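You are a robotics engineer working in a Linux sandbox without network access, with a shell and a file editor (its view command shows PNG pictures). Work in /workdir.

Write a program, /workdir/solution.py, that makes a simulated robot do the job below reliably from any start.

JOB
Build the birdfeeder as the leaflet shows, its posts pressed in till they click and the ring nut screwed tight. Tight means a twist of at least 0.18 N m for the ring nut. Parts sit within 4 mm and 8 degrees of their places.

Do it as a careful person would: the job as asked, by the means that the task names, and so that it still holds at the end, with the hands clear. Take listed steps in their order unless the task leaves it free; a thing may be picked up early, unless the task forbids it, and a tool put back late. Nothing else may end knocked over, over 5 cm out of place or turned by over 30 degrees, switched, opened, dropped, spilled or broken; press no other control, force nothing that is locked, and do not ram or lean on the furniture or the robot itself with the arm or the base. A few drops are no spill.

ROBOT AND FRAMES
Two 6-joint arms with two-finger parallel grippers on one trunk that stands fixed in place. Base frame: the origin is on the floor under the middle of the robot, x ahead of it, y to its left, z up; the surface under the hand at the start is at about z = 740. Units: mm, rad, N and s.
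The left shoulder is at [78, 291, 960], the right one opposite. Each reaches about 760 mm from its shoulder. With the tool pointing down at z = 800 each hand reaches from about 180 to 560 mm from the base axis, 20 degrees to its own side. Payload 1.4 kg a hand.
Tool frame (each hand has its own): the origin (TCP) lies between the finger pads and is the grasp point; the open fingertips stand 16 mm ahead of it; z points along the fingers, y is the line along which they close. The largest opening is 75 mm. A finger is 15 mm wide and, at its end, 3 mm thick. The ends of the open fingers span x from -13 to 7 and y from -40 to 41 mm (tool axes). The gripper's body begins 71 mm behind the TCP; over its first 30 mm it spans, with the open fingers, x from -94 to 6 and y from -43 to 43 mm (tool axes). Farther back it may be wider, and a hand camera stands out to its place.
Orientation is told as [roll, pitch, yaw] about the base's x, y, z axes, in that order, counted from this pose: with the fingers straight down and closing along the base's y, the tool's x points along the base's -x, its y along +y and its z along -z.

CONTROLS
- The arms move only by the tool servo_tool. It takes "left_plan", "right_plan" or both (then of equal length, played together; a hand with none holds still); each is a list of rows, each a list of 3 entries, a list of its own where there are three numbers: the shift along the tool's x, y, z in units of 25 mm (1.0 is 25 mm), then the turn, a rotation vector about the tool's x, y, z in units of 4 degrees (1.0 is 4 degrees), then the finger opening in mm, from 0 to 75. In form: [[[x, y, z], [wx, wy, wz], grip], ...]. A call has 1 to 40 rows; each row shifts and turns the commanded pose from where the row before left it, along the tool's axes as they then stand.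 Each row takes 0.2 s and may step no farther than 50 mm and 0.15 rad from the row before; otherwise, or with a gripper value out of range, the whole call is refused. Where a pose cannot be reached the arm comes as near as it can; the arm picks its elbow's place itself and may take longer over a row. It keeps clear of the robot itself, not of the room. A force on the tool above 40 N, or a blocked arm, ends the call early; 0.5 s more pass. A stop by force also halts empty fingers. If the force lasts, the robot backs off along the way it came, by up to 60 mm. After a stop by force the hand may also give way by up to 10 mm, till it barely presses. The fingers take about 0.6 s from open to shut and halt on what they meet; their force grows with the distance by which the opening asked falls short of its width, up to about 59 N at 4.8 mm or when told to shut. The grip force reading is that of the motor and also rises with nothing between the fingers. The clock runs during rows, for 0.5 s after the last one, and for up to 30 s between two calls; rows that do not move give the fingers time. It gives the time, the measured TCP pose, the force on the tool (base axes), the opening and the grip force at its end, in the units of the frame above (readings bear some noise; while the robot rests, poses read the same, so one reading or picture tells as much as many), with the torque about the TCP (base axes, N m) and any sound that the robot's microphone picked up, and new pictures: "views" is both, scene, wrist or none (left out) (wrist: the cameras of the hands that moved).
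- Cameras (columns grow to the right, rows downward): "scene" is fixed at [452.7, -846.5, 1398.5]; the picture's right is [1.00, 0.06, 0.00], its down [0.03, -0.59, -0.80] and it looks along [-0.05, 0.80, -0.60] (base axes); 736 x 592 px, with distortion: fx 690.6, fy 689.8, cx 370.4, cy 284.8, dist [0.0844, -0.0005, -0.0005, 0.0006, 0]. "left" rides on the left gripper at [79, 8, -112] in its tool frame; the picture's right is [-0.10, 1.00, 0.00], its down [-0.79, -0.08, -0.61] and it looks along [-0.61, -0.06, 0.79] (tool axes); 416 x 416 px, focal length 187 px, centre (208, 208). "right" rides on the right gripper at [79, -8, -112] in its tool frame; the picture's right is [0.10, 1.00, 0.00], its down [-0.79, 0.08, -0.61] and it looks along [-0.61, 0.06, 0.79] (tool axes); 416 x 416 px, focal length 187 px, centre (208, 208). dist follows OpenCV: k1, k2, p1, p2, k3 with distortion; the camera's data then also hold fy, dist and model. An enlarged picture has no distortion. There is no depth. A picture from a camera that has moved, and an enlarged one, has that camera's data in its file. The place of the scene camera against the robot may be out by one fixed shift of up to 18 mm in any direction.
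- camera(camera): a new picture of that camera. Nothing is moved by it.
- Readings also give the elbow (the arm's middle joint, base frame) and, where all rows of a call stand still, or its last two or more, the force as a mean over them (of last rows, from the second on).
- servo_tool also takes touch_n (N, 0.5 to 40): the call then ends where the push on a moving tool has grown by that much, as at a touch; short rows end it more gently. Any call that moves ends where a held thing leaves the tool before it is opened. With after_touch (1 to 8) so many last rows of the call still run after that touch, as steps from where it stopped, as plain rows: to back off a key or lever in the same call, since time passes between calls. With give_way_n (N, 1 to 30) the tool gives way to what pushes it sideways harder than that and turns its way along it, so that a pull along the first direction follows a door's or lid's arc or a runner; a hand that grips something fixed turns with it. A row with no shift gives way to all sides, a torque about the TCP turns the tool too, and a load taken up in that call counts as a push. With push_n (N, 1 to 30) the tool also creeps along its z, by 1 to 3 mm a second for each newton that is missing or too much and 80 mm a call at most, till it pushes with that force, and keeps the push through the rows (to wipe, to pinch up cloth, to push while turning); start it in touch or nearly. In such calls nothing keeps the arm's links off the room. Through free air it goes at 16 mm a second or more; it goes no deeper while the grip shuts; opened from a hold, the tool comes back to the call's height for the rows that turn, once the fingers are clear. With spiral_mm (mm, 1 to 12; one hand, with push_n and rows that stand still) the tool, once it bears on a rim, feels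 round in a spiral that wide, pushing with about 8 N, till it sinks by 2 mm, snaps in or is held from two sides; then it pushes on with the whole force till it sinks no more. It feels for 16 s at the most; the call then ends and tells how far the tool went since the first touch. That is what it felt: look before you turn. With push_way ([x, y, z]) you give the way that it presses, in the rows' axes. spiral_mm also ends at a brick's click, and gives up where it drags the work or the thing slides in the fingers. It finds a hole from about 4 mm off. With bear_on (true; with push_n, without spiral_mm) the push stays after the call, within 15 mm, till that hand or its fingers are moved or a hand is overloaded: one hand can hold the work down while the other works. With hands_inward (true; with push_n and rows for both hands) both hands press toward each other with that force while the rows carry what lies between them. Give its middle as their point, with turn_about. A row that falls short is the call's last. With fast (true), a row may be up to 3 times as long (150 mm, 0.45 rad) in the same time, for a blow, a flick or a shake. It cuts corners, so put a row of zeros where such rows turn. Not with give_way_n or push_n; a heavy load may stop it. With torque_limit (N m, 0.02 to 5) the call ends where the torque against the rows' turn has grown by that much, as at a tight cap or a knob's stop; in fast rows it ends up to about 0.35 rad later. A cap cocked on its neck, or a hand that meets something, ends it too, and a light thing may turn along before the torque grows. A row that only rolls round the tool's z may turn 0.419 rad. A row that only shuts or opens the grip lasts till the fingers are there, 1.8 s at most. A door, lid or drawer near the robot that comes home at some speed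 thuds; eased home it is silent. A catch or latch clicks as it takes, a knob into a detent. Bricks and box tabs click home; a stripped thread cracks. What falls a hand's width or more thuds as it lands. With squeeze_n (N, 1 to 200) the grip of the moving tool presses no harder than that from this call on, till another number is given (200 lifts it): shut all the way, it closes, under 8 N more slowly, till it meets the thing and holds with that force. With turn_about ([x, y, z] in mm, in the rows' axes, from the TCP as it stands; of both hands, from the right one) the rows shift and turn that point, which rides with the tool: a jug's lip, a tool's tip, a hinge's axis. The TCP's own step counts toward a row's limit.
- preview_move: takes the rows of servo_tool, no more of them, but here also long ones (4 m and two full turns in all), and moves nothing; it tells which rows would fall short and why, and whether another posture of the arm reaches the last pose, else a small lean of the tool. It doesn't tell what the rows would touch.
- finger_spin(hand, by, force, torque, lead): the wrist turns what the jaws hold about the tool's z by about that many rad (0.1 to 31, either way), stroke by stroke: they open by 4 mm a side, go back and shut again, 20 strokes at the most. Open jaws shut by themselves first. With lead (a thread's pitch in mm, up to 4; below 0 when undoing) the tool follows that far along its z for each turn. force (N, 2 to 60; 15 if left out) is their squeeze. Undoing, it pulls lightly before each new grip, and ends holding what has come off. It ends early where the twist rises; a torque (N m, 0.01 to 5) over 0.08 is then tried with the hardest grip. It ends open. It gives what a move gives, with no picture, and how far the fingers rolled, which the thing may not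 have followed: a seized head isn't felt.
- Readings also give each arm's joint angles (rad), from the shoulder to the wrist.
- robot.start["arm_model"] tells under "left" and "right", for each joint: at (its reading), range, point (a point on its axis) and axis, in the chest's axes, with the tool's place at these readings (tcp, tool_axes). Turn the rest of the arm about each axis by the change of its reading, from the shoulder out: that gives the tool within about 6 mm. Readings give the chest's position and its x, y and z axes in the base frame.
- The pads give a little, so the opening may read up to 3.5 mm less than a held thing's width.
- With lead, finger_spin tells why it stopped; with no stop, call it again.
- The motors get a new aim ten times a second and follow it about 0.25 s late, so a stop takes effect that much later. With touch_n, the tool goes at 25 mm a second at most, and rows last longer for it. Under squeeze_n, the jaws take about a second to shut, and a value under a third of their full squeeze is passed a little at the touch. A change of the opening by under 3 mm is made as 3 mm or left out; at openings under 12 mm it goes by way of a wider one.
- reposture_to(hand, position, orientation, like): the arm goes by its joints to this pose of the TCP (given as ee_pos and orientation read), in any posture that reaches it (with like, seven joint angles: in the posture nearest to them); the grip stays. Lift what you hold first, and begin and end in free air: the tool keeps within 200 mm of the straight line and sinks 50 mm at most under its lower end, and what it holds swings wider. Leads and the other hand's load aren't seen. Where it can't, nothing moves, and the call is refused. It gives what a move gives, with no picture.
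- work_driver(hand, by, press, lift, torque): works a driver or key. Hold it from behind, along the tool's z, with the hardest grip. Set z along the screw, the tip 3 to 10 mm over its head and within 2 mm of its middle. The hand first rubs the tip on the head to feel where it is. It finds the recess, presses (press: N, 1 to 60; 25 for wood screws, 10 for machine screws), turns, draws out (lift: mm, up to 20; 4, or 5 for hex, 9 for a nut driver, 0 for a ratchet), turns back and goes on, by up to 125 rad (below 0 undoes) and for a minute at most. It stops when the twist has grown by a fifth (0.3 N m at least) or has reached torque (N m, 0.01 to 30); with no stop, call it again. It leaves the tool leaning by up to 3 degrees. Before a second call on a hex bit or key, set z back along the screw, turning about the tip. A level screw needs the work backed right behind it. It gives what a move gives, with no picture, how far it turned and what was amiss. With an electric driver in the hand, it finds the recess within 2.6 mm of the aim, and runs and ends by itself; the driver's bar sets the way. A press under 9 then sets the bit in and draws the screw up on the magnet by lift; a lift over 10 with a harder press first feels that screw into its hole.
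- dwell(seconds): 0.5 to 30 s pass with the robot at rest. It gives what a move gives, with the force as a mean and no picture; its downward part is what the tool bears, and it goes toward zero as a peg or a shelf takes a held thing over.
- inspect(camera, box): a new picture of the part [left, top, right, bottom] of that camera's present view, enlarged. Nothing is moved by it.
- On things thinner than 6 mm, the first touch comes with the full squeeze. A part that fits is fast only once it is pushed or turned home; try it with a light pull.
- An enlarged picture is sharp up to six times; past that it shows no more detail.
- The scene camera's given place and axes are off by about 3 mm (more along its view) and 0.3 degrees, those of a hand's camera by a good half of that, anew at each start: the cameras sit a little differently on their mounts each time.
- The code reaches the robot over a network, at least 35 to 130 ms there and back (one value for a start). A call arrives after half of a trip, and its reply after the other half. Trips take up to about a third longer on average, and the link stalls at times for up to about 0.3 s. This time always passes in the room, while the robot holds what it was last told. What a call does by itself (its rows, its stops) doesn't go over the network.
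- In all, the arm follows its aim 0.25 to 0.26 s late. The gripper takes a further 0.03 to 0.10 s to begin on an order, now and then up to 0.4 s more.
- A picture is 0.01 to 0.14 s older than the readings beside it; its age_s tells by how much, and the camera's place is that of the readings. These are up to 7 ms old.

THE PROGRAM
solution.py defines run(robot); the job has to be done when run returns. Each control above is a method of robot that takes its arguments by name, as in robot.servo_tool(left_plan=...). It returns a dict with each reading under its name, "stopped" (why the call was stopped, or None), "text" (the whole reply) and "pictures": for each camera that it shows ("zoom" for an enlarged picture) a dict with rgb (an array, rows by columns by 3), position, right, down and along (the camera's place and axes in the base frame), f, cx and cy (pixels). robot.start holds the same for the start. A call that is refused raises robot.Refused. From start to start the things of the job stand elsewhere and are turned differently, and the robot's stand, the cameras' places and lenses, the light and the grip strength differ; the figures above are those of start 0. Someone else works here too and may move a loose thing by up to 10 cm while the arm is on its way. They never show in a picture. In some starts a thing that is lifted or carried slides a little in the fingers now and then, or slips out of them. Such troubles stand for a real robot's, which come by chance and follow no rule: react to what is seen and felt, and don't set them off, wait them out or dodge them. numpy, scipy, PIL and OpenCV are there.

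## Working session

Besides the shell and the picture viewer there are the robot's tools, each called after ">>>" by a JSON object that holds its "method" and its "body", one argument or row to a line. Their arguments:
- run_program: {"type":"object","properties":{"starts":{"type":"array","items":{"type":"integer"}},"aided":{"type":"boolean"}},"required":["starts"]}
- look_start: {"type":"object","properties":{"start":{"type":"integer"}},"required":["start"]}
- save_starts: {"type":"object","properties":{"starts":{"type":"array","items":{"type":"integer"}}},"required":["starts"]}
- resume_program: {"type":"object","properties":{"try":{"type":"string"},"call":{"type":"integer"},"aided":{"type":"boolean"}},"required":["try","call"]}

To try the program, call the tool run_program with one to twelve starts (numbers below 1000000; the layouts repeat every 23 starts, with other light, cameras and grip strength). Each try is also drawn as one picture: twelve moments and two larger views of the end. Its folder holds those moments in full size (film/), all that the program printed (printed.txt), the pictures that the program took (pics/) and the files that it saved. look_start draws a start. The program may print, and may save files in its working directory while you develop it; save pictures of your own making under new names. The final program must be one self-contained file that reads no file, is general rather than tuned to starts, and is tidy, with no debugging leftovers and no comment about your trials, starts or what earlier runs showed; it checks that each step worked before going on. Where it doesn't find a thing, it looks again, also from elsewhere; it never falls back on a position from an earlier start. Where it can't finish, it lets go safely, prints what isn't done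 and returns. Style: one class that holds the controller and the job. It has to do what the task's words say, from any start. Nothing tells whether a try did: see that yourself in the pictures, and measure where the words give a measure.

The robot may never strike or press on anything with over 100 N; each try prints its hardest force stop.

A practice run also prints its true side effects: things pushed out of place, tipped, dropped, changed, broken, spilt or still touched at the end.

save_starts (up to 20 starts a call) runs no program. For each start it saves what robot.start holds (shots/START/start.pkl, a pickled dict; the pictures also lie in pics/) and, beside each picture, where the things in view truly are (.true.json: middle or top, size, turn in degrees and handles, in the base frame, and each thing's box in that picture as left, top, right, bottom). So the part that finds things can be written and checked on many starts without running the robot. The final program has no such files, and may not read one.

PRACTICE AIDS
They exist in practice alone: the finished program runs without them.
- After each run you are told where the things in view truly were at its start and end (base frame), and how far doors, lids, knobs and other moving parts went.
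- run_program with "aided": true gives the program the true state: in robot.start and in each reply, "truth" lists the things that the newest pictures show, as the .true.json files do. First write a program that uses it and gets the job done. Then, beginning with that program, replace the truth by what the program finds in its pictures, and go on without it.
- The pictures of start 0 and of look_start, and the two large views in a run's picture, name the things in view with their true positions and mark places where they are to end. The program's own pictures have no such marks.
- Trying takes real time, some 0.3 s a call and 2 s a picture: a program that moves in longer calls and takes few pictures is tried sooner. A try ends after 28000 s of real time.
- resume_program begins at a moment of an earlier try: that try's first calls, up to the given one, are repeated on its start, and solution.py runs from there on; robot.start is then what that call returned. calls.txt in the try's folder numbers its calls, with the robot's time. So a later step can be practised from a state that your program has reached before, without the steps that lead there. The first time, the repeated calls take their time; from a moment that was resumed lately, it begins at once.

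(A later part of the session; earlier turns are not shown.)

```bash
cd /workdir; cat src/d_plan.py
```

```text
# ---------------------------------------------------------------- planning

HOVER, STROKE_OPENING, TWIST = 50, 50.0, 0.36
PAD = np.array(list(product(np.linspace(-6, 7, 14), np.linspace(-6, 16, 23))))
ROUND = radians(np.arange(0, 360, 15))
TILTS = radians([-35, -25, -12, 0, 12, 24, 35, 45, 55, 65, 78, 90])


def pinch(point, headings, width, depth, cost=0.0, lean=0.0, slope=0.0, upward=(-2, 2), rough=False):
    """Ways to close the fingers on a point of a part, along lines with these headings and this slope.
    Fingers that come with a lean roll the part square to themselves. upward bounds the rise of the tool's x
    in the part's frame. A rough pinch is only good for laying the part elsewhere."""
    return [Record(point=np.array(point, float), width=width, depth=depth, cost=cost, lean=lean, upward=upward,
                   rough=rough, across=unit(np.array([cos(a), sin(a), slope]))) for a in headings]


def kind_of(pinches, turns, mouth, clear=0.0, drop=0.0, throat=4.0, play=0.4, berth=0.0):
    """How a part is held, and the turns that leave it alike. Heights above its seat: where it meets
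    its guide, where it is clear of the feeder, and from where it may slide home by itself. play is how many
    degrees it may roll between the pads, and berth the least opening with which the fingers rise clear of it."""
    return Record(pinches=sum(pinches, []), turns=about(2, np.array(turns)), mouth=mouth,
                  clear=max(clear, mouth), drop=drop, inside=mouth - throat, play=play, berth=berth)


QUARTERS, HALVES, ACROSS = ROUND[::6], ROUND[::12], ROUND[6::12]
SEAT = Record(cone=FLOOR, post=FLOOR, pane=FLOOR + 15, cup=FLOOR, perch=FLOOR, frame=FLOOR + POST_SHOULDER,
              roof=FLOOR + POST_SHOULDER + 6, washer=206.5, nut=217.2)
WASHER_TOP = SEAT.washer + 5
ROD_END = shape_of(lathe(0, 0, SEAT.washer, ROD_TOP - 0.8, 2.72, 2.72, 30))
CROWN = joined(shape_of(lathe(0, 0, SEAT.washer, ROD_TOP, 2.72, 2.72, 14), circle(0, 0, ROD_TOP, 2.2, 8)),
               (SHAPES['roof'], shift(z=SEAT.roof)))
CAPPED_CROWN = joined(CROWN, (SHAPES['washer'], shift(z=SEAT.washer)))
KINDS = {
    'cone': kind_of([pinch((0, 0, 34.5), ROUND, 18, 7)], ROUND, ROD_TOP - SEAT.cone, drop=130),
    'post': kind_of([pinch((0, 0, 112), QUARTERS, 18, 13), pinch((0, 0, 131.3), ROUND, 10, 4.6, 3)],
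                    QUARTERS, SOCKET_TOP - SEAT.post),
    'pane': kind_of([pinch((x, 0, 96), ACROSS, 3, 12, abs(x) / 20) for x in (-28, -14, 0, 14, 28)]
                    + [pinch((x, 0, z), ACROSS, 3, 12, 3) for x in (-28, 28) for z in (66, 81)], HALVES,
                    FLOOR + POST_TOP - SEAT.pane, drop=70, throat=14.5),
    'cup': kind_of([pinch((0, 0, 25), ROUND, 39, 9), pinch((0, 0, 25), ROUND, 39, 6, 2)],
                   ROUND, RING_TOP - SEAT.cup, RIM - SEAT.cup, throat=4.5, play=1.5),
    'perch': kind_of([pinch((x, 0, 36), ACROSS, 12, 8, abs(x) / 20 + 12 * abs(sin(2 * lean)), lean)
                      for x in (-40, -20, 0, 20, 40) for lean in radians([0, 14, -14, 28, -28])]
                     + [pinch((15 * i, 0, 36), [0], 12, 5.2, slope=1e3 * j) for i, j in CORNERS],
                     HALVES, RIM - SEAT.perch),
    'frame': kind_of([pinch((44.5 * cos(a) - x * sin(a), 44.5 * sin(a) + x * cos(a), 6), HALVES + a, 29, 5,
                            abs(x) / 10) for a in QUARTERS for x in (-14, 0, 14)],
                     QUARTERS, POST_TOP - POST_SHOULDER, ROD_TOP - SEAT.frame),
    'roof': kind_of([pinch((0, 0, 56.5), ROUND, 29, 9)], QUARTERS, ROD_TOP - SEAT.roof, throat=12, play=3),
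    'washer': kind_of([pinch((0, 0, 2.5), ROUND, 26, 2.5)], ROUND, ROD_TOP - SEAT.washer),
    'nut': kind_of([pinch((0, 0, 7), ROUND, 17.7, 6.5, upward=(0.5, 2)), pinch((0, 0, EYE + 3), ACROSS, 6.2, 9),
                    pinch((0, 0, 2.5), ROUND, 17.7, 5.5, 1, upward=(-2, -0.5), rough=True),
                    pinch((0, 0, 21.5), [0], 43, 6, 6, slope=1e3, rough=True),
                    pinch((0, 0, 21.5), [0], 43, 6, 6, slope=-1e3, rough=True)]
                   + [pinch((0, 0, EYE), HALVES, 28.8, 6, 6 + 8 * abs(slope), slope=slope, rough=True)
                      for slope in (-0.75, -0.55, -0.3, 0, 0.3, 0.55, 0.75)],
                   ROUND, ROD_TOP - SEAT.nut, throat=3, play=1.5, berth=STROKE_OPENING),
}


def seats(kind):
    """Where the parts of a kind belong, in the base's frame."""
    places = {'post': [about(2, a) @ shift(45, 45) for a in QUARTERS],
              'pane': [about(2, a) @ shift(0, 45) for a in QUARTERS],
              'perch': [about(2, a) @ shift(0, 107) for a in QUARTERS],
              'cup': [shift(79 * k, -79) for k in SIGNS]}.get(kind, [np.eye(4)])
    return [place @ shift(z=getattr(SEAT, kind)) for place in places]


def pad_poses(below, above):
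    """Tool poses, one for each tilt, whose pads reach so far below the origin and lie evenly about it."""
    frames = about(1, pi - TILTS)
    ahead, up = (frames[:, k, (0, 2)] @ PAD.T for k in (0, 2))
    lowest = up.min(1)
    touching = up <= lowest[:, None] + below + above
    return shift(-(ahead * touching).sum(1) / touching.sum(1), 0, -lowest - below) @ frames


def ways_to_take(kind, where, rough=False):
    """Tool poses for taking a part that lies at where, with the fingertips kept above what it lies on,
    and the grips that come of them; both in the part's frame."""
    rows, floor = [], underside(kind, where)
    for way in KINDS[kind].pinches:
        point, across = carry(where, way.point), where[:3, :3] @ way.across
        if abs(across[2]) < (0.2 if way.rough else 0.135) and way.rough <= rough:
            tools = pad_poses(min(way.depth, point[2] - floor - 0.8), way.depth)
            square_on = inv(where) @ shift(*point) @ about(2, np.arctan2(-across[0], across[1]))
            rows += [(pick, grip, way.width, way.cost + abs(tilt - 0.15) * 2)
                     for pick, grip, tilt in zip(square_on @ about(0, way.lean) @ tools, square_on @ tools, TILTS)
                     if way.upward[0] < grip[2, 0] < way.upward[1]]
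    picks, grips, widths, costs = (np.array([row[k] for row in rows], float) for k in range(4))
    return Record(picks=picks.reshape(-1, 4, 4), grips=grips.reshape(-1, 4, 4), widths=widths, costs=costs)


def clearance(balls, obstacles, enough=30.0):
    """For each set of balls, how near it comes to the table or to a (shape, pose) obstacle."""
    points, radii = balls[..., :3].reshape(-1, 3), balls[..., 3].ravel()
    room = np.minimum(points[:, 2] - radii - TABLE + np.where(radii < 5, 10, 0), enough)
    for shape, where in obstacles:
        reach = np.abs(where[:3, :3]) @ (shape.high - shape.low) / 2 + enough
        near = np.arange(len(points))
        for axis, middle in zip((1, 0, 2), carry(where, shape.middle)[[1, 0, 2]]):
            near = near[np.abs(points[near, axis] - middle) < reach[axis] + radii[near]]
        if len(near):
            room[near] = np.minimum(room[near], distance(shape, carry(inv(where), points[near])) - radii[near])
    return room.reshape(balls.shape[:-1]).min(-1)


def merit(model, tools, openings, obstacles, enough=7.0):
    """How well the arm can stand at tool poses: up to enough, and -inf where it can't."""
    rows = np.c_[tools.reshape(-1, 16), np.broadcast_to(openings, tools.shape[:-2]).ravel()]
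    joints = joints_for(model, tools.reshape(-1, 4, 4))
    spare, out = leeway(joints), np.full(len(rows), -np.inf)
    usable = np.flatnonzero(spare > 0.09)
    _, first, same = np.unique(np.round(rows[usable] @ np.sqrt(np.arange(2, 19)), 5),
                               return_index=True, return_inverse=True)
    first = usable[first]
    for opening in np.unique(rows[first, 16]):
        chosen = first[rows[first, 16] == opening]
        for part in np.array_split(chosen, len(chosen) // 300 + 1):
            out[part] = clearance(arm_balls(model, joints[part], hand_balls(model.side, opening)), obstacles, enough)
    out[usable] = out[first][same]
    stretch = np.maximum(norm(rows[:, (3, 7)] - model.root[:2, 3], axis=1) - 400, 0)
    strain = 16 * np.maximum(0.3 - spare, 0) + 15 * np.maximum(0.8 - joints[:, 2], 0) + 0.012 * stretch
    return np.where(out > 1, out - strain, -np.inf).reshape(tools.shape[:-2])


def opening_for(width):
    return np.clip(width + 12.0, 25, 75)


def headroom(kind, where, tools):
    """How far tool poses must be raised for the fingertips to be clear above the part."""
    tips = carry(tools, [(7, 0, 16), (-6, 0, 16)])[..., 2].min(-1)
    return carry(where, np.vstack(hulls(SHAPES[kind])))[:, 2].max() + 7 - tips


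def pick_merits(model, ways, kind, where, obstacles):
    """How well the arm can take a part that lies at where, and lift it, in each of the ways."""
    tools, openings = shift(z=4 * raised(kind, where)) @ where @ ways.picks, opening_for(ways.widths)
    value = merit(model, tools, openings, obstacles + [(SHAPES[kind], where)], 4) + 3
    for heights in np.linspace(0, np.maximum(headroom(kind, where, tools) + 15, HOVER), 4):
        good = np.isfinite(value)
        value[good] = np.minimum(value[good], merit(model, (shift(z=heights) @ tools)[good], openings[good], obstacles))
    eyes = (shift(z=HOVER) @ tools @ shift(79, 0, -112))[:, :3, 3]
    return value - ways.costs - 6 * hidden(CHEST, carry(where, SHAPES[kind].middle), eyes, 8)


def place_merits(model, grips, widths, goals, obstacles, kind=None):
    """For each grip and goal, the merit of coming down to it, and the height to let go at.
    The goals are the seats of a kind of part, or else places on the table."""
    hover, drop, berth = (KINDS[kind].clear + 20, KINDS[kind].drop, KINDS[kind].berth) if kind else (HOVER, 0, 0)
    tools = goals[None] @ grips[:, None]
    openings = np.broadcast_to(np.maximum(widths[:, None] + 7.0, berth), tools.shape[:2])
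    value = np.full(tools.shape[:2], np.inf)
    best, release = -value, np.zeros_like(value)
    for height in np.linspace(hover, 0, int(hover // 14) + 2):
        good = value > -np.inf
        value[good] = np.minimum(value[good], merit(model, shift(z=height) @ tools[good], openings[good], obstacles))
        if height <= drop:
            better = value - height / 10 > best
            best[better], release[better] = value[better] - height / 10, height
    return best, release


def widest_stroke(model, foot, obstacles):
    """The worth of the best clockwise stroke round the ring of the nut on the rod, and its tool poses from the nut's foot."""
    tools = yaws(360, 5)[::-1, None] @ shift(z=EYE) @ pad_poses(8, 8)
    value = np.minimum(*(merit(model, shift(*foot + (0, 0, z)) @ tools, STROKE_OPENING, obstacles) for z in (0, 8)))
    value = np.minimum.accumulate([np.roll(value, -k, 0) for k in range(31)]) + np.arange(31)[:, None, None]
    length, first, tilt = np.unravel_index(value.argmax(), value.shape)
    return value.max(), np.roll(tools[:, tilt], -first, 0)[:length + 1]


def parking(side):
    return shift(250, 440 * side, 1030) @ pointing(0.4 * side, 0.25)


def route(model, start, goal, tool_balls, obstacles, random):
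    """Corner points of a way through the joints' space that keeps clear of things, or None."""
    def room(joints):
        return clearance(arm_balls(model, joints, tool_balls), obstacles, 16)

    ends = np.array([start, goal])
    at_ends = room(ends)

    def clear(joints):
        away = norm((joints[:, None] - ends) * LEVERS, axis=2)
        return room(joints) >= np.minimum((at_ends - np.maximum(0.35 * at_ends, 1) + 0.12 * away).min(1), 15)

    def passable(a, b):
        return clear(np.linspace(a, b, int(norm((b - a) * LEVERS) / 9) + 2)).all()

    if passable(start, goal):
        return ends
    tools = links(model, ends)[3]
    nodes = [ends] + [joints_for(model, away) for step in (25, 60, 110, 170)
                      for away in (shift(z=step) @ tools, tools @ shift(z=-step))]
    nodes.append(joints_for(model, parking(model.side)))
    for count, spread in ((0, 0), (20, 60), (60, 100), (150, 150)):
        between = start + np.outer(random.uniform(-0.2, 1.2, count).clip(0, 1), goal - start) - (0, 0.25, 0.15, 0, 0, 0)
        nodes.append(between + random.normal(size=(count, 6)) * spread / np.maximum(LEVERS, 300))
        points = np.vstack(nodes)[2:].clip(LOW + 0.09, HIGH - 0.09)
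        points = np.vstack([ends, points[clear(points)]])
        cost = norm((points[:, None] - points) * LEVERS, axis=2) + 20
        proven = set()
        for _ in range(250):
            before = dijkstra(cost, indices=1, return_predecessors=True)[1]
            way = [0]
            while way[-1] > 1 or way == [0]:
                way.append(before[way[-1]])
            if way[-1] < 0:
                break
            for edge in zip(way, way[1:]):
                if edge not in proven and not passable(*points[list(edge)]):
                    cost[edge] = cost[edge[::-1]] = np.inf
                    cost[list(edge)] += 10
                    break
                proven.add(edge)
            else:
                return points[way]
    return None
```

```bash
cd /workdir; cat src/e_class.py
```

```text
# ---------------------------------------------------------------- the job

class GivenUp(Exception):
    pass


class Builder:
    """Moves the arms, keeps track of the parts and builds the feeder. A step that fails raises RuntimeError."""

    def __init__(self, robot):
        self.robot, self.reading = robot, robot.start
        self.random = np.random.default_rng(0)
        self.things, self.glimpses, self.flaws, self.arms = [], [], [], []
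        self.task = self.datum = None
        self.clicks = self.failures = 0
        for name, side in (('left', 1), ('right', -1)):
            arm = Record(name=name, side=side, plain=arm_model(side), model=arm_model(side), opening=75.0,
                         load=None, parked=False, free_height=TABLE, table=None, sightings=[])
            arm.aim = arm.read = read_pose(robot.start, name)
            arm.mount = arm.first_mount = arm.told_mount = inv(arm.read) @ camera_pose(robot.start['pictures'][name])
            self.arms.append(arm)

    # ------------------------------------------------------------ where things are

    def note(self, reply):
        self.reading = reply
        self.clicks += 'snap' in reply.get('heard', '')
        for arm in self.arms:
            arm.read = read_pose(reply, arm.name)

    def joints(self, arm):
        return joints_for(arm.plain, arm.read)

    def tool(self, arm):
        return links(arm.model, self.joints(arm))[3]

    def width(self, arm):
        return self.reading[arm.name + '_width']

    def carried(self, arm, *without):
        """Balls that cover the hand and its load, in the tool's frame."""
        balls = hand_balls(arm.side, max(self.width(arm), arm.opening))
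        if arm.load is None or any(arm.load is thing for thing in without):
            return balls
        return np.vstack([balls, placed_balls(inv(arm.load.grip), balls_of(SHAPES[arm.load.kind]))])

    def balls(self, arm, *without):
        return arm_balls(arm.model, self.joints(arm), self.carried(arm, *without))

    def other(self, arm):
        return self.arms[arm is self.arms[0]]

    def free_arm(self, point):
        """The arm on the point's side, unless it has a load."""
        arm = self.arms[int(point[1] < 0)]
        return self.other(arm) if arm.load else arm

    def all_of(self, kind):
        return [thing for thing in self.things if thing.kind == kind and not thing.lost]

    @property
    def base(self):
        return self.things[0]

    def on_feeder(self, thing):
        return np.abs(carry(inv(self.base.pose) @ thing.pose, SHAPES[thing.kind].middle)[:2]).max() < 115

    def missing(self):
        return [kind for kind, count in COUNTS.items() if len(self.all_of(kind)) < count]

    def add(self, kind, where, holder=None):
        """Notes a thing that was found, which may be one that had been lost."""
        lost = [thing for thing in self.things if thing.kind == kind and thing.lost]
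        if lost:
            lost[0].holder = None
            return self.move(lost[0], where)
        thing = Record(kind=kind, pose=where, holder=holder, grip=None, lost=False, takes=0)
        self.things.insert(0 if kind == 'base' else len(self.things), thing)
        for part, places in RACK_PLACES.items() if kind == 'rack' else ():
            for place in places:
                self.add(part, where @ place, thing)

    def move(self, thing, where):
        """Notes that a thing, with all that it holds, stands at where."""
        for part in self.things:
            if part.holder is thing:
                part.pose = where @ inv(thing.pose) @ part.pose
        thing.pose, thing.lost = where, False

    def standing(self, *without):
        """The things that stand about, as (shape, pose)."""
        return [(SHAPES[thing.kind], thing.pose) for thing in self.things
                if thing.grip is None and not thing.lost and not (thing.holder or thing).lost
                and not any(thing is other for other in without)]

    def screens(self, *without):
        """What may hide things from a camera."""
        return self.standing(*without) + [(CHEST, np.eye(4))]

    def whole(self, thing, kinds=KINDS):
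        """A thing's shape together with the parts of these kinds that it holds, and all of these things."""
        parts = [part for part in self.things if part.holder is thing and part.kind in kinds]
        shapes = [(SHAPES[part.kind], inv(thing.pose) @ part.pose) for part in parts]
        return joined(SHAPES[thing.kind], *shapes), [thing] + parts

    def firm(self):
        """The shape of what stands firmly in the feeder and guides the next part, and the things that it covers."""
        kinds = [part.kind for part in self.things if part.holder is self.base]
        if 'roof' in kinds:
            return CAPPED_CROWN if 'washer' in kinds else CROWN, self.whole(self.base, set(kinds) - {'nut'})[1]
        return self.whole(self.base, ('post', 'frame'))

    def expected(self, kind):
        """The shape that a missing thing of this kind should show."""
        lost = [thing for thing in self.things if thing.kind == kind and thing.lost]
        return self.whole(lost[0])[0] if lost else FULL_RACK if kind == 'rack' else SHAPES[kind]

    def obstacles(self, arm=None, *without):
        """What the arms must keep clear of; for one arm, the other arm too."""
        shapes = [shape for kind, shape in UNSEEN.items() if not self.all_of(kind)]
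        lost = [(SHAPES[thing.kind], thing.pose) for thing in self.things if thing.lost or (thing.holder or thing).lost]
        if arm:
            balls = self.balls(self.other(arm), *without)
            shapes.append(shape_of(*(lathe(x, y, z - r, z + r, r, r) for x, y, z, r in balls)))
        return self.screens(*without) + lost + [(shape, np.eye(4)) for shape in shapes]

    # ------------------------------------------------------------ moving

    def play(self, arm, aims, pace=48.0, **options):
        """Sends the hand through commanded poses, by at most pace mm a row. Returns whether it was stopped short."""
        poses, arm.parked = [arm.aim], False
        for aim in aims:
            start, step = poses[-1], gap(poses[-1], aim)
            count = int(max(norm(step[:3]) / pace, norm(step[3:]) / 0.14)) + 1
            poses += [nudged(start, step * k / count, start[:3, 3]) for k in range(1, count + 1)]
        for first in range(0, len(poses) - 1, 40):
            part = np.array(poses[first:first + 41])
            rows = [[list(step[:3, 3] / 25), list(turn_of(step) / radians(4)), float(arm.opening)]
                    for step in inv(part[:-1]) @ part[1:]]
            self.note(self.robot.servo_tool(**{arm.name + '_plan': rows}, **options))
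            arm.aim = part[-1]
            if self.reading['stopped'] or 'out of reach' in self.reading['text']:
                arm.aim = abreast(part[0], part[-1], arm.read) if "row's line" in self.reading['text'] else arm.read
                return True
        return False

    def glide(self, arm, aim, pace=20.0, **options):
        """Moves the commanded pose straight to aim."""
        return self.play(arm, [aim], pace, **options)

    def aim_for(self, arm, tool):
        return links(arm.plain, joints_for(arm.model, tool))[3]

    def reach(self, arm, tool, pace=20.0, **options):
        """Moves the hand straight to a true pose."""
        return self.glide(arm, self.aim_for(arm, tool), pace, **options)

    def creep(self, arm, step, rows=3):
        """Moves the commanded joints slowly by a step."""
        start = joints_for(arm.plain, arm.aim)
        return self.play(arm, links(arm.plain, np.linspace(start, start + step, rows + 1)[1:])[3])

    def lack(self, arm, tool):
        return joints_for(arm.model, tool) - self.joints(arm)

    def step(self, arm, tool, rise=0.0, gain=1.0):
        """Moves briskly to a true pose, making up for the arm's lag. The joints stick least if the
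        hand is on its way down already, or else rises first."""
        if norm((arm.aim - arm.read)[:3, 3]) > 20:
            raise RuntimeError('the %s hand is held back' % arm.name)
        aim = links(arm.plain, joints_for(arm.plain, arm.aim) + gain * self.lack(arm, tool))[3]
        change = gap(arm.aim, shift(z=rise) @ aim)
        if norm(change[:3]) > 35 or norm(change[3:]) > 0.1:
            self.glide(arm, shift(z=max(rise, 8)) @ aim, 12)
        if self.play(arm, [shift(z=height) @ aim for height in ((rise, rise, rise / 2, 0) if rise else (0,))]):
            raise RuntimeError('the %s hand met something' % arm.name)

    def travel(self, arm, tool):
        """Takes the hand and its load to a true pose, round whatever is in the way. As the robot takes
        only shifts, the note of its commanded pose is then drawn a little toward the reading."""
        corners = route(arm.model, self.joints(arm), joints_for(arm.model, tool), self.carried(arm),
                        self.obstacles(arm), self.random)
        if corners is None:
            raise RuntimeError('there is no free way for the %s hand' % arm.name)
        aims = links(arm.plain, np.vstack([np.linspace(a, b, 200) for a, b in zip(corners, corners[1:])]))[3]
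        steps = inv(aims[:-1]) @ aims[1:]
        effort = np.maximum(norm(steps[:, :3, 3], axis=1) / 36, norm(turn_of(steps), axis=1) / 0.125)
        effort = np.r_[0, np.cumsum(effort)]
        to_corner = np.abs(effort[:, None] - np.r_[effort[::200], effort[-1]]).min(1)
        rows = np.r_[0, np.cumsum(np.diff(effort) / np.minimum(0.25 + 0.75 * to_corner[1:], 1))]
        picks = np.searchsorted(rows, np.linspace(0, rows[-1], int(rows[-1]) + 2)[1:]).clip(0, len(aims) - 1)
        slack, arm.free_height = gap(arm.aim, aims[0]), TABLE
        if norm(slack[:3]) > 8 or norm(slack[3:]) > 0.02:
            self.glide(arm, aims[0])
        if self.play(arm, aims[np.r_[picks, -1]]):
            raise RuntimeError('the %s arm was stopped on its way' % arm.name)
        arm.free_height = tool[2, 3]
        if not arm.load:
            arm.aim = nudged(arm.aim, gap(arm.aim, arm.read) / 4, arm.aim[:3, 3])

    def set_fingers(self, arm, opening, squeeze=200):
        arm.opening = opening
        self.play(arm, [arm.aim], squeeze_n=squeeze)

    def park(self, arm):
        if not arm.parked:
            self.travel(arm, parking(arm.side))
            arm.parked = True

    # ------------------------------------------------------------ looking

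    def look(self, arm, points=None):
        """A picture from the hand's camera, enlarged round the points if any are given."""
        if points is None:
            picture = self.robot.camera(camera=arm.name)['pictures'][arm.name]
        else:
            spots = pixels(self.lens(arm), points).clip(0, PICTURE)
            half = np.clip(np.ptp(spots, axis=0).max() / 2 + 4, PICTURE / 12, PICTURE / 2)
            middle = ((spots.min(0) + spots.max(0)) / 2).clip(half, PICTURE - half)
            box = np.r_[middle - half, middle + half].clip(0, PICTURE)
            picture = self.robot.inspect(camera=arm.name, box=[float(side) for side in box])['pictures']['zoom']
        arm.read = camera_pose(picture) @ inv(arm.told_mount)
        own, other = placed_balls(self.tool(arm), hand_balls(arm.side, self.width(arm))), self.other(arm)
        return view_of(picture, self.tool(arm) @ arm.mount, np.vstack([own, self.balls(other, other.load)]))

    def lens(self, arm):
        whole = self.robot.start['pictures'][arm.name]
        return Record(camera=self.tool(arm) @ arm.mount, f=whole['f'], centre=(whole['cx'], whole['cy']))

    def look_at(self, arm, kind, poses, margin):
        """An enlarged picture of a thing that has one of these poses, give or take the margin."""
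        corners = np.vstack(hulls(FULL_RACK if kind == 'rack' else SHAPES[kind]))
        if kind == 'base':
            corners = corners[corners[:, 2] <= RIM]
        corners = carry(np.array(poses), corners).reshape(-1, 3)
        return self.look(arm, np.vstack([corners + (margin * i, margin * j, 0) for i, j in CORNERS]))

    def gazes(self, arm, point, distances, tilts=range(-10, 40, 15), asides=(0,), alone=False):
        """Free poses from which the hand's camera has the point above the fingertips, the nearest first.
        If alone, the other arm is left out of account."""
        azimuth = np.arctan2(point[1] - 300 * arm.side, point[0] - 60)
        heading, tilt, far, aside = np.array(list(product(radians(range(-80, 81, 20)), radians(tilts),
                                                          distances, asides))).T
        seen = arm.mount[:3, 3] + far[:, None] * unit(np.outer(aside, (0, 1, 0)) + (-0.24, 0, 0.97))
        tools = shift(*point) @ pointing(azimuth + heading, tilt) @ shift(*-seen.T)
        eyes = (tools @ arm.mount)[:, :3, 3]
        good = merit(arm.model, tools, 75, self.obstacles(None if alone else arm) + [(LEAFLET, np.eye(4))], 25) > 20
        good &= tools[:, 2, 3] > TABLE + 100
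        for shape, where in self.screens(*self.all_of('base')):
            if shape.high[2] > 100:
                unhidden = good & ~hidden(shape, carry(inv(where), point), carry(inv(where), eyes), 6)
                good = unhidden if unhidden.any() else good
        tools = tools[good]
        return tools[np.argsort(norm((joints_for(arm.model, tools) - self.joints(arm)) * LEVERS, axis=1))]

    def face(self, arm, point, distances, variety=1):
        """Brings the empty hand to look at a point, from one of so many poses. Returns whether it can."""
        tools = self.gazes(arm, point, distances)[:variety]
        if len(tools):
            arm.opening = 75.0
            self.travel(arm, self.random.choice(tools))
        return len(tools) > 0

    def patches(self, view, table, kind):
        """Guesses at things of this kind in the view, apart from the things that are known.
        A painted part also shows on the wood of the base or the rack."""
        masks, free = colours(view, table)
        known = np.zeros(free.shape, np.uint8)
        for shape, where in self.standing():
            for corners in hulls(shape):
                if kind not in PAINTED or np.ptp(corners[:, :2], axis=0).max() < 200:
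                    spots = pixels(view, carry(where, corners)).clip(-2000, 2000)
                    cv2.fillConvexPoly(known, cv2.convexHull(np.int32(spots)), 1)
        known = cv2.dilate(known, np.ones((int(view.f / 45) | 1,) * 2, np.uint8)) > 0
        solids = hulls(self.expected(kind))[{'rack': slice(1, None), 'perch': slice(3)}.get(kind, slice(None))]
        return guesses(view, masks[kind] & ~known, free & ~known, solids, attitudes(kind)) if solids else []

    def identify(self, arm, kind, guesses):
        """Looks closely at the guesses for a patch. Returns the fit if such a thing truly is there."""
        view = self.look_at(arm, kind, [guess.pose for guess in guesses], 12)
        patches = self.patches(view, arm.table, kind)
        if not patches:
            return None
        starts, eye = [option.pose for option in patches[0]], view.camera[:3, 3]
        shape, views = self.expected(kind), [shadowless(view) if kind == 'nut' else view]
        dropped = kind in PAINTED and any(thing.lost and thing.takes for thing in self.things)
        depth, tilt = {'nut': (3, 10), 'base': (10, 3), 'rack': (10, 3)}.get(kind, (4, 3 if dropped else 1.5))
        if kind == 'base':
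            starts = starts[0] @ yaws(360, 90)
        elif dropped:
            starts += [shift(*(eye - carry(start, shape.middle)) * RACK_TOP / (eye[2] - TABLE)) @ start
                       for start in starts if kind != 'perch' or start[2, 2] < 0.7]

        def proof(result):
            sunk = dropped and clearance(placed_balls(result.pose, balls_of(shape) * (1, 1, 1, 0)), self.standing()) < -5
            return 0 if sunk else result.count * result.quality ** 2

        spread = (12, 12, depth, tilt, tilt, 8)
        found = max((fit(views, shape, start, spread, self.screens(), 14, reaches=FAR) for start in starts), key=proof)
        if (dropped or kind in UNSEEN) and found.quality < 0.8 and patches[0][0].score > 0.5:
            found = max((locate(views, shape, start, spread, self.screens(), shape.middle, 12 if dropped else 45)
                         for start in starts), key=proof)
        found.score = patches[0][0].score
        middle = carry(found.pose, SHAPES[kind].middle)
        score, quality = {'nut': (0.6, 0.45), 'base': (0.3, 0.68), 'rack': (0.3, 0.72)}.get(kind, (0.3, 0.62))
        likely = found.score > score and found.quality > quality - 0.06 * dropped and proof(found)
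        apart = clearance(np.r_[middle, 0][None, None], self.standing())[0] > 1
        if not (likely and apart and within_reach(middle) and found.count > len(shape.edges) / 4):
            return None
        again = any(kind == other and norm(middle - spot) < 12 and norm(eye - place) > 60
                    for other, spot, place in self.glimpses)
        self.glimpses.append((kind, middle, eye))
        return found if again or kind in UNSEEN or found.score * found.quality > 0.5 - 0.06 * dropped else None

    def scan(self, arm, kinds):
        """Adds the things of these kinds that the hand's camera can make out from where it is."""
        view = self.look(arm)
        arm.table = table_tint(view)
        for kind in kinds:
            for options in self.patches(view, arm.table, kind)[:COUNTS[kind] + 1]:
                middle = carry(options[0].pose, SHAPES[kind].middle)
                near = norm((middle - view.camera[:3, 3])[:2]) < 1.7 * (view.camera[2, 3] - TABLE)
                if kind in self.missing() and options[0].score > 0.25 and within_reach(middle) and near:
                    found = self.identify(arm, kind, options)
                    if found:
                        self.add(kind, found.pose)
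        return view

    def search(self, kinds, near=(400, 0)):
        """Looks over the table, beginning near a place, till no thing of these kinds is missing."""
        spots = [np.array([x, y, TABLE]) for x in (240, 400, 560, 700) for y in range(-525, 526, 150)]
        for variety in (1, 30):
            unseen = list(spots)
            while unseen and set(kinds) & set(self.missing()):
                unseen.sort(key=lambda spot: norm(spot[:2] - near))
                spot = unseen.pop(0)
                arm = self.free_arm(spot)
                self.park(self.other(arm))
                if self.face(arm, spot, (270, 320, 380, 450), variety):
                    view = self.scan(arm, [kind for kind in self.missing() if kind in kinds])
                    unseen = [spot for spot in unseen if norm(spot - view.camera[:3, 3]) > 400 or not in_sight(
                        view, spot + [(70 * i, 70 * j, 40) for i, j in CORNERS], self.standing()).all()]
        return not set(kinds) & set(self.missing())

    # ------------------------------------------------------------ calibrating

    def calibrate_mount(self, arm):
        """Finds the camera's true place on the hand from its view of the fingers."""
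        tool = self.tool(arm)
        view = self.look(arm, carry(tool, [(7, -48, 16), (7, 48, 16), (7, 0, -30)]))
        view.camera, view.balls = arm.mount, view.balls[:0]
        found = fit([view], fingers_shape(self.width(arm)), np.eye(4), (3, 3, 3, 0.15, 0.15, 0.15),
                    search=14, anchor=np.zeros(3), reaches=FAR)
        if found.quality > 0.75:
            arm.mount = arm.first_mount = inv(found.pose) @ arm.mount
        return found.quality > 0.75

    def calibrate(self, arm, landmark, count):
        """Finds how the arm truly stands against its readings, from views of a thing on the table."""
        self.park(self.other(arm))
        shape = SHAPES[landmark.kind]
        sightings, tried = [], [self.joints(arm)]
        while len(sightings) < count and len(tried) < 3 * count:
            middle = carry(landmark.pose, (*shape.middle[:2], 20))
            tools = self.gazes(arm, middle, (250, 300, 360), range(-10, 60, 15))
            if not len(tools):
                break
            joints = joints_for(arm.model, tools)
            novelty = norm((joints[:, None] - tried) * (1, 1, 1, 1, 1, 0.5), axis=2).min(1)
            choice = (novelty - np.linspace(0, 0.3, len(tools))).argmax() if len(tried) > 1 else 0
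            self.travel(arm, tools[choice])
            tried.append(joints[choice])
            view = self.look_at(arm, landmark.kind, [landmark.pose], 15 if sightings or arm.sightings else 40)
            found = locate([view], shape, landmark.pose, (20, 20, 20, 4, 4, 4), self.standing(landmark), shape.middle,
                           15 if sightings else 50, 0.7)
            if found.quality < 0.5:
                self.refind(landmark, arm)
            if found.quality < 0.7 or found.count < len(shape.edges) / 3:
                continue
            spread = 0.5 if landmark is self.base else 1.2
            sightings.append((self.joints(arm), inv(view.camera) @ found.pose, len(arm.sightings), spread))
            model, mount, misses = calibration(arm.side, arm.first_mount, arm.sightings + sightings, self.datum)
            if misses[len(arm.sightings):].max() > 4.5 * spread:
                sightings = []
                self.move(landmark, level(found.pose))
            else:
                arm.model, arm.mount = model, mount
                self.move(landmark, level(self.tool(arm) @ mount @ sightings[-1][1]))
        arm.sightings += sightings
        return len(sightings) == count

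    def refind(self, thing, arm):
        """Looks for a thing that isn't where it was."""
        thing.lost = True
        self.scan(arm, [thing.kind])
        if not self.search([thing.kind], thing.pose[:2, 3]):
            raise RuntimeError('the %s cannot be found' % thing.kind)

    def strayed(self, thing):
        """Looks all over the table for a thing that can't be made out in its place. Returns whether it lies there."""
        thing.lost = True
        try:
            self.search([thing.kind], thing.pose[:2, 3])
            return not thing.lost
        finally:
            thing.lost = False

    def find_base(self, arm):
        """Finds the feeder anew from afar, in case it has been moved."""
        shape, parts = self.whole(self.base)
        for variety in (1, 10, 30, 30):
            if self.face(arm, carry(self.base.pose, (0, 0, 60)), (330, 400, 470), variety):
                view = self.look(arm, carry(self.base.pose, padded(np.array([(0, 0, 60)]), 170)))
                found = locate([view], shape, level(self.base.pose), (40, 40, 4, 1.3, 1.3, 12), self.screens(*parts),
                               shape.middle, 110, 0.72)
                if found.quality > 0.68 and found.count > 80:
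                    return self.move(self.base, found.pose)
            self.park(self.other(arm))
        self.strayed(self.base)

    def survey(self):
        """Finds the parts, and calibrates both arms against the base."""
        self.datum = None
        for arm in self.arms:
            arm.model, arm.mount, arm.sightings = arm.plain, arm.first_mount, []
            self.park(arm)
            for heading in (0.8, -0.3, 1.2):
                if self.calibrate_mount(arm):
                    break
                self.travel(arm, shift(250, 440 * arm.side, 1030) @ pointing(heading * arm.side, 0.1))
        if not self.search(['base', 'rack']):
            raise RuntimeError('the base and the rack cannot be found')
        left, right = self.arms
        for arm in (right, left):
            if not self.calibrate(arm, self.base, 7):
                raise RuntimeError('the base cannot be seen well')
            if arm is right:
                self.datum = self.base.pose
        self.park(left)
        self.find_base(right)
        if norm(gap(self.datum, self.base.pose)[:2]) > 6:
            raise RuntimeError('the base was moved while the arms were being calibrated')
        self.calibrate(right, self.all_of('rack')[0], 3)
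        self.search(['frame', 'roof'], (450, 400))
        for thing in (self.all_of('frame') + self.all_of('roof'))[:1]:
            self.calibrate(self.free_arm(thing.pose[:3, 3]), thing, 3)
        self.search(COUNTS, (300, 500))
```

```bash
cd /workdir; sed -n 1,140p src/b_models.py
```

```text
# ---------------------------------------------------------------- shapes

SIGNS = (-1, 1)
CORNERS = list(product(SIGNS, SIGNS))


def line(start, end, count, radius=0.0, core=0.0):
    """Samples of a sharp edge or, given a radius, of a bar that is rounded about a square core."""
    start, end = np.array(start, float), np.array(end, float)
    return [('edges', (*point, *unit(end - start), radius, core))
            for point in np.linspace(start, end, count + 2)[1:-1]]


def circle(x, y, z, r, count):
    return [('edges', (x + r * cos(a), y + r * sin(a), z, -sin(a), cos(a), 0, 0, 0))
            for a in np.arange(count) * 2 * pi / count]


def square(x, y, z, half, count):
    return sum((line((x - half, y + k * half, z), (x + half, y + k * half, z), count)
                + line((x + k * half, y - half, z), (x + k * half, y + half, z), count)
                for k in SIGNS), [])


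def risers(x, y, foot, top, half_x, half_y, count):
    return sum((line((x + i * half_x, y + j * half_y, foot), (x + i * half_x, y + j * half_y, top), count)
                for i, j in CORNERS), [])


def block(x, y, foot, top, half_x, half_y):
    return [('blocks', (x, y, (foot + top) / 2, half_x, half_y, (top - foot) / 2))]


def lathe(x, y, foot, top, foot_r, top_r, count=0):
    """A solid of revolution, with so many samples on each side of its outline."""
    slope = (top_r - foot_r) / (top - foot)
    return [('lathes', (x, y, foot, top, foot_r, slope))] + [
        ('flanks', (x, y, z, foot_r + slope * (z - foot), slope, k))
        for z in np.linspace(foot, top, count + 2)[1:-1] for k in SIGNS]


def shape_of(*pieces):
    """Collects edges for fitting pictures and solids for hiding and for collisions."""
    rows = sum(pieces, [])
    shape = Record(**{name: np.array([row for kind, row in rows if kind == name], float).reshape(-1, width)
                      for name, width in (('edges', 8), ('flanks', 6), ('blocks', 6), ('lathes', 6))})
    bounds = [(b[:3], b[3:]) for b in shape.blocks]
    for x, y, foot, top, r, slope in shape.lathes:
        r = max(r, r + slope * (top - foot))
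        bounds.append((np.array([x, y, (foot + top) / 2]), np.array([r, r, (top - foot) / 2])))
    shape.low = np.min([middle - half for middle, half in bounds], 0)
    shape.high = np.max([middle + half for middle, half in bounds], 0)
    shape.middle = (shape.low + shape.high) / 2
    return shape


def joined(shape, *others):
    """One shape made of this one and of others, given as (shape, pose), that stand square on it."""
    pieces = []
    for part, where in ((shape, np.eye(4)),) + others:
        turn = where[:3, :3]
        pieces += [('edges', (*carry(where, e[:3]), *turn @ e[3:6], *e[6:])) for e in part.edges]
        pieces += [('flanks', (*carry(where, f[:3]), *f[3:])) for f in part.flanks]
        pieces += [('blocks', (*carry(where, b[:3]), *np.abs(turn) @ b[3:])) for b in part.blocks]
        pieces += [('lathes', (*carry(where, c[:3]), c[3] + where[2, 3], *c[4:])) for c in part.lathes]
    return shape_of(pieces)


def hulls(shape):
    """Corner points of each of the shape's solids."""
    angles = np.arange(12) * pi / 6
    return [b[:3] + b[3:] * list(product(SIGNS, repeat=3)) for b in shape.blocks] + [
        np.vstack([np.c_[x + radius * cos(angles), y + radius * sin(angles), np.full(12, z)]
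                   for z, radius in ((foot, r), (top, r + slope * (top - foot)))])
        for x, y, foot, top, r, slope in shape.lathes]


def balls_of(shape):
    """Balls that cover the shape, for when it is carried."""
    pitch = np.clip(np.prod(np.sort(shape.high - shape.low)[1:]) ** 0.5 / 7, 9, 24)
    counts = np.ceil((shape.high - shape.low) / pitch).astype(int)
    cell = (shape.high - shape.low) / counts
    points = shape.low + cell * (np.indices(counts).reshape(3, -1).T + 0.5)
    points = points[distance(shape, points) < 0.45 * pitch]
    return np.c_[points, np.full(len(points), 0.6 * cell.max())]


def distance(shape, points):
    """Signed distance from points in the shape's frame to its solids."""
    p = points[:, None]
    beyond = np.abs(p - shape.blocks[:, :3]) - shape.blocks[:, 3:]
    x, y, foot, top, r, slope = shape.lathes.T
    out, up, height = np.hypot(p[..., 0] - x, p[..., 1] - y) - r, p[..., 2] - foot, top - foot
    nearest = np.clip((out * slope + up) / (1 + slope ** 2), 0, height)
    wall = np.hypot(out - slope * nearest, up - nearest)
    return np.c_[norm(np.maximum(beyond, 0), axis=-1) + np.minimum(beyond.max(-1), 0),
                 np.where(out > slope * np.clip(up, 0, height), wall, np.max([-up, up - height, -wall], 0))].min(1)


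FLOOR, RIM, SOCKET_TOP, RING_TOP, ROD_TOP, RACK_TOP = 8.5, 24.0, 21.9, 16.1, 222.0, 18.0
POST_SHOULDER, POST_TOP, PANE_TOP, EYE = 125.7, 136.0, 108.0, 28.0


def base_shape():
    pieces = [square(0, 0, RIM, 115, 36), square(0, 0, RIM, 99, 30), square(0, 0, 0.8, 115, 12),
              risers(0, 0, 0, RIM, 115, 115, 4), block(0, 0, 0, FLOOR, 115, 115),
              lathe(0, 0, FLOOR, 180, 2.95, 2.95, 28), lathe(0, 0, 180, ROD_TOP - 0.8, 2.95, 2.95, 24),
              circle(0, 0, ROD_TOP, 2.2, 16)]
    for k in SIGNS:
        pieces += [block(107 * k, 0, 0, RIM, 8, 115), block(0, 107 * k, 0, RIM, 115, 8),
                   circle(79 * k, -79, RING_TOP, 21.4, 24), circle(79 * k, -79, RING_TOP, 18.4, 24),
                   circle(79 * k, -79, FLOOR, 21.4, 12), lathe(79 * k, -79, FLOOR, RING_TOP, 21.4, 21.4)]
    for i, j in CORNERS:
        x, y = 45 * i, 45 * j
        pieces += [square(x, y, SOCKET_TOP, 13.4, 7), square(x, y, SOCKET_TOP, 9.4, 5),
                   square(x, y, FLOOR, 13.4, 4), risers(x, y, FLOOR, SOCKET_TOP, 13.4, 13.4, 3),
                   block(x, y, 0, SOCKET_TOP, 13.4, 13.4),
                   circle(35 * i, 107 * j, RIM, 3.3, 8), circle(107 * j, 35 * i, RIM, 3.3, 8)]
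    return shape_of(*pieces)


def post_shape(half=8.85, groove=2.05):
    pieces = [risers(0, 0, 1, POST_SHOULDER, half, half, 16), square(0, 0, 0, half, 10),
              risers(0, 0, 15, POST_SHOULDER, groove, half, 7),
              risers(0, 0, 15, POST_SHOULDER, half, groove, 7), block(0, 0, 0, POST_SHOULDER, half, half),
              square(0, 0, 15, half, 4), lathe(0, 0, POST_SHOULDER, POST_TOP, 5, 5, 3), circle(0, 0, POST_TOP, 4.5, 16)]
    for i, j in CORNERS:
        corner = (i * half, j * half, POST_SHOULDER)
        pieces += [line((i * groove, j * half, POST_SHOULDER), corner, 3),
                   line((i * half, j * groove, POST_SHOULDER), corner, 3)]
    return shape_of(*pieces)


def pane_shape(half=39.2, thick=1.4):
    return shape_of(block(0, 0, 0, PANE_TOP, half, thick), risers(0, 0, 0, PANE_TOP, half, thick, 22),
                    *(line((-half, k * thick, z), (half, k * thick, z), 18)
                      for k in SIGNS for z in (0, PANE_TOP)))


def perch_shape(half=52, thick=6, edge=4, bar=36.1, leg=3):
```

```bash
cd /workdir; cat dev/x_job.py | head -150; ls runs/062_start20; grep -n "RAISED\|left the tool" runs/062_start20/log.txt | cut -c1-200 | head -30
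```

```text
_ti=Builder.install
def install(b,kind):
    b.p=b.task if any(a.load for a in b.arms) else None; r=_ti(b,kind); checkpoint('placed '+kind); return r
Builder.install=install
_take=Builder.grasp
def grasp(b,p): b.p=p; return _take(b,p)
Builder.grasp=grasp
wrap('line_up',lambda b,r,p:checkpoint('lined '+p.thing.kind)); wrap('install'); wrap('screw'); wrap('hand_over'); wrap('take'); wrap('withdraw')
for name in ('confirm','strayed','redirect','find_base'): wrap(name,lambda b,r,*p:log('  ->',r))
_rec=Builder.recover
def recover(b):
    e=sys.exc_info()[1]
    if type(e) is not RuntimeError: log('BUG',traceback.format_exc())
    checkpoint('trouble'); b.trouble=getattr(b,'trouble',0)+1
    for a in b.arms: b.look(a)
    log('TROUBLE',e,[(t['name'],t['centre'],t.get('tilt')) for t in DEV.proxy.truth or [] if b.task and b.task.thing.kind in t['name']]); _rec(b)
Builder.recover=recover
wrap('nut_height',lambda b,r,*a:log('  h',r and round(r,2),b.base.pose[:2,3]))
_survey=Builder.survey
def run(robot):
    b,resumed=begin(robot)
    def survey(b):
        if not resumed: _survey(b); checkpoint('survey')
    Builder.survey=survey
    try: b.build(); log('END',b.flaws)
    except Exception: log(traceback.format_exc()); print('EXC'); checkpoint('exc')
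calls.txt
film
film.png
log.txt
moves.pkl
pics
printed.txt
solution.py
state
v
1063:[804 1155s 1982w]    reply {'stopped': 'stopped in row 2 (right hand): the held thing left the tool; the commanded pose is now the measured one'} []
1064:[804 1156s 1982w] take RAISED the perch did not come up with the hand
1065:[804 1156s 1982w] install RAISED the perch did not come up with the hand
1461:[1125 1600s 2796w]    reply {'stopped': 'stopped in row 1 (left hand): the held thing left the tool; the commanded pose is now the measured one'} []
1477:[1155 1694s 3143w]    reply {'stopped': 'stopped in row 1 (left hand): the held thing left the tool; the commanded pose is now the measured one'} []
1481:[1161 1713s 3211w]    reply {'stopped': 'stopped in row 1 (left hand): the held thing left the tool; the commanded pose is now the measured one'} []
1485:[1167 1733s 3278w]    reply {'stopped': 'stopped in row 1 (left hand): the held thing left the tool; the commanded pose is now the measured one'} []
```

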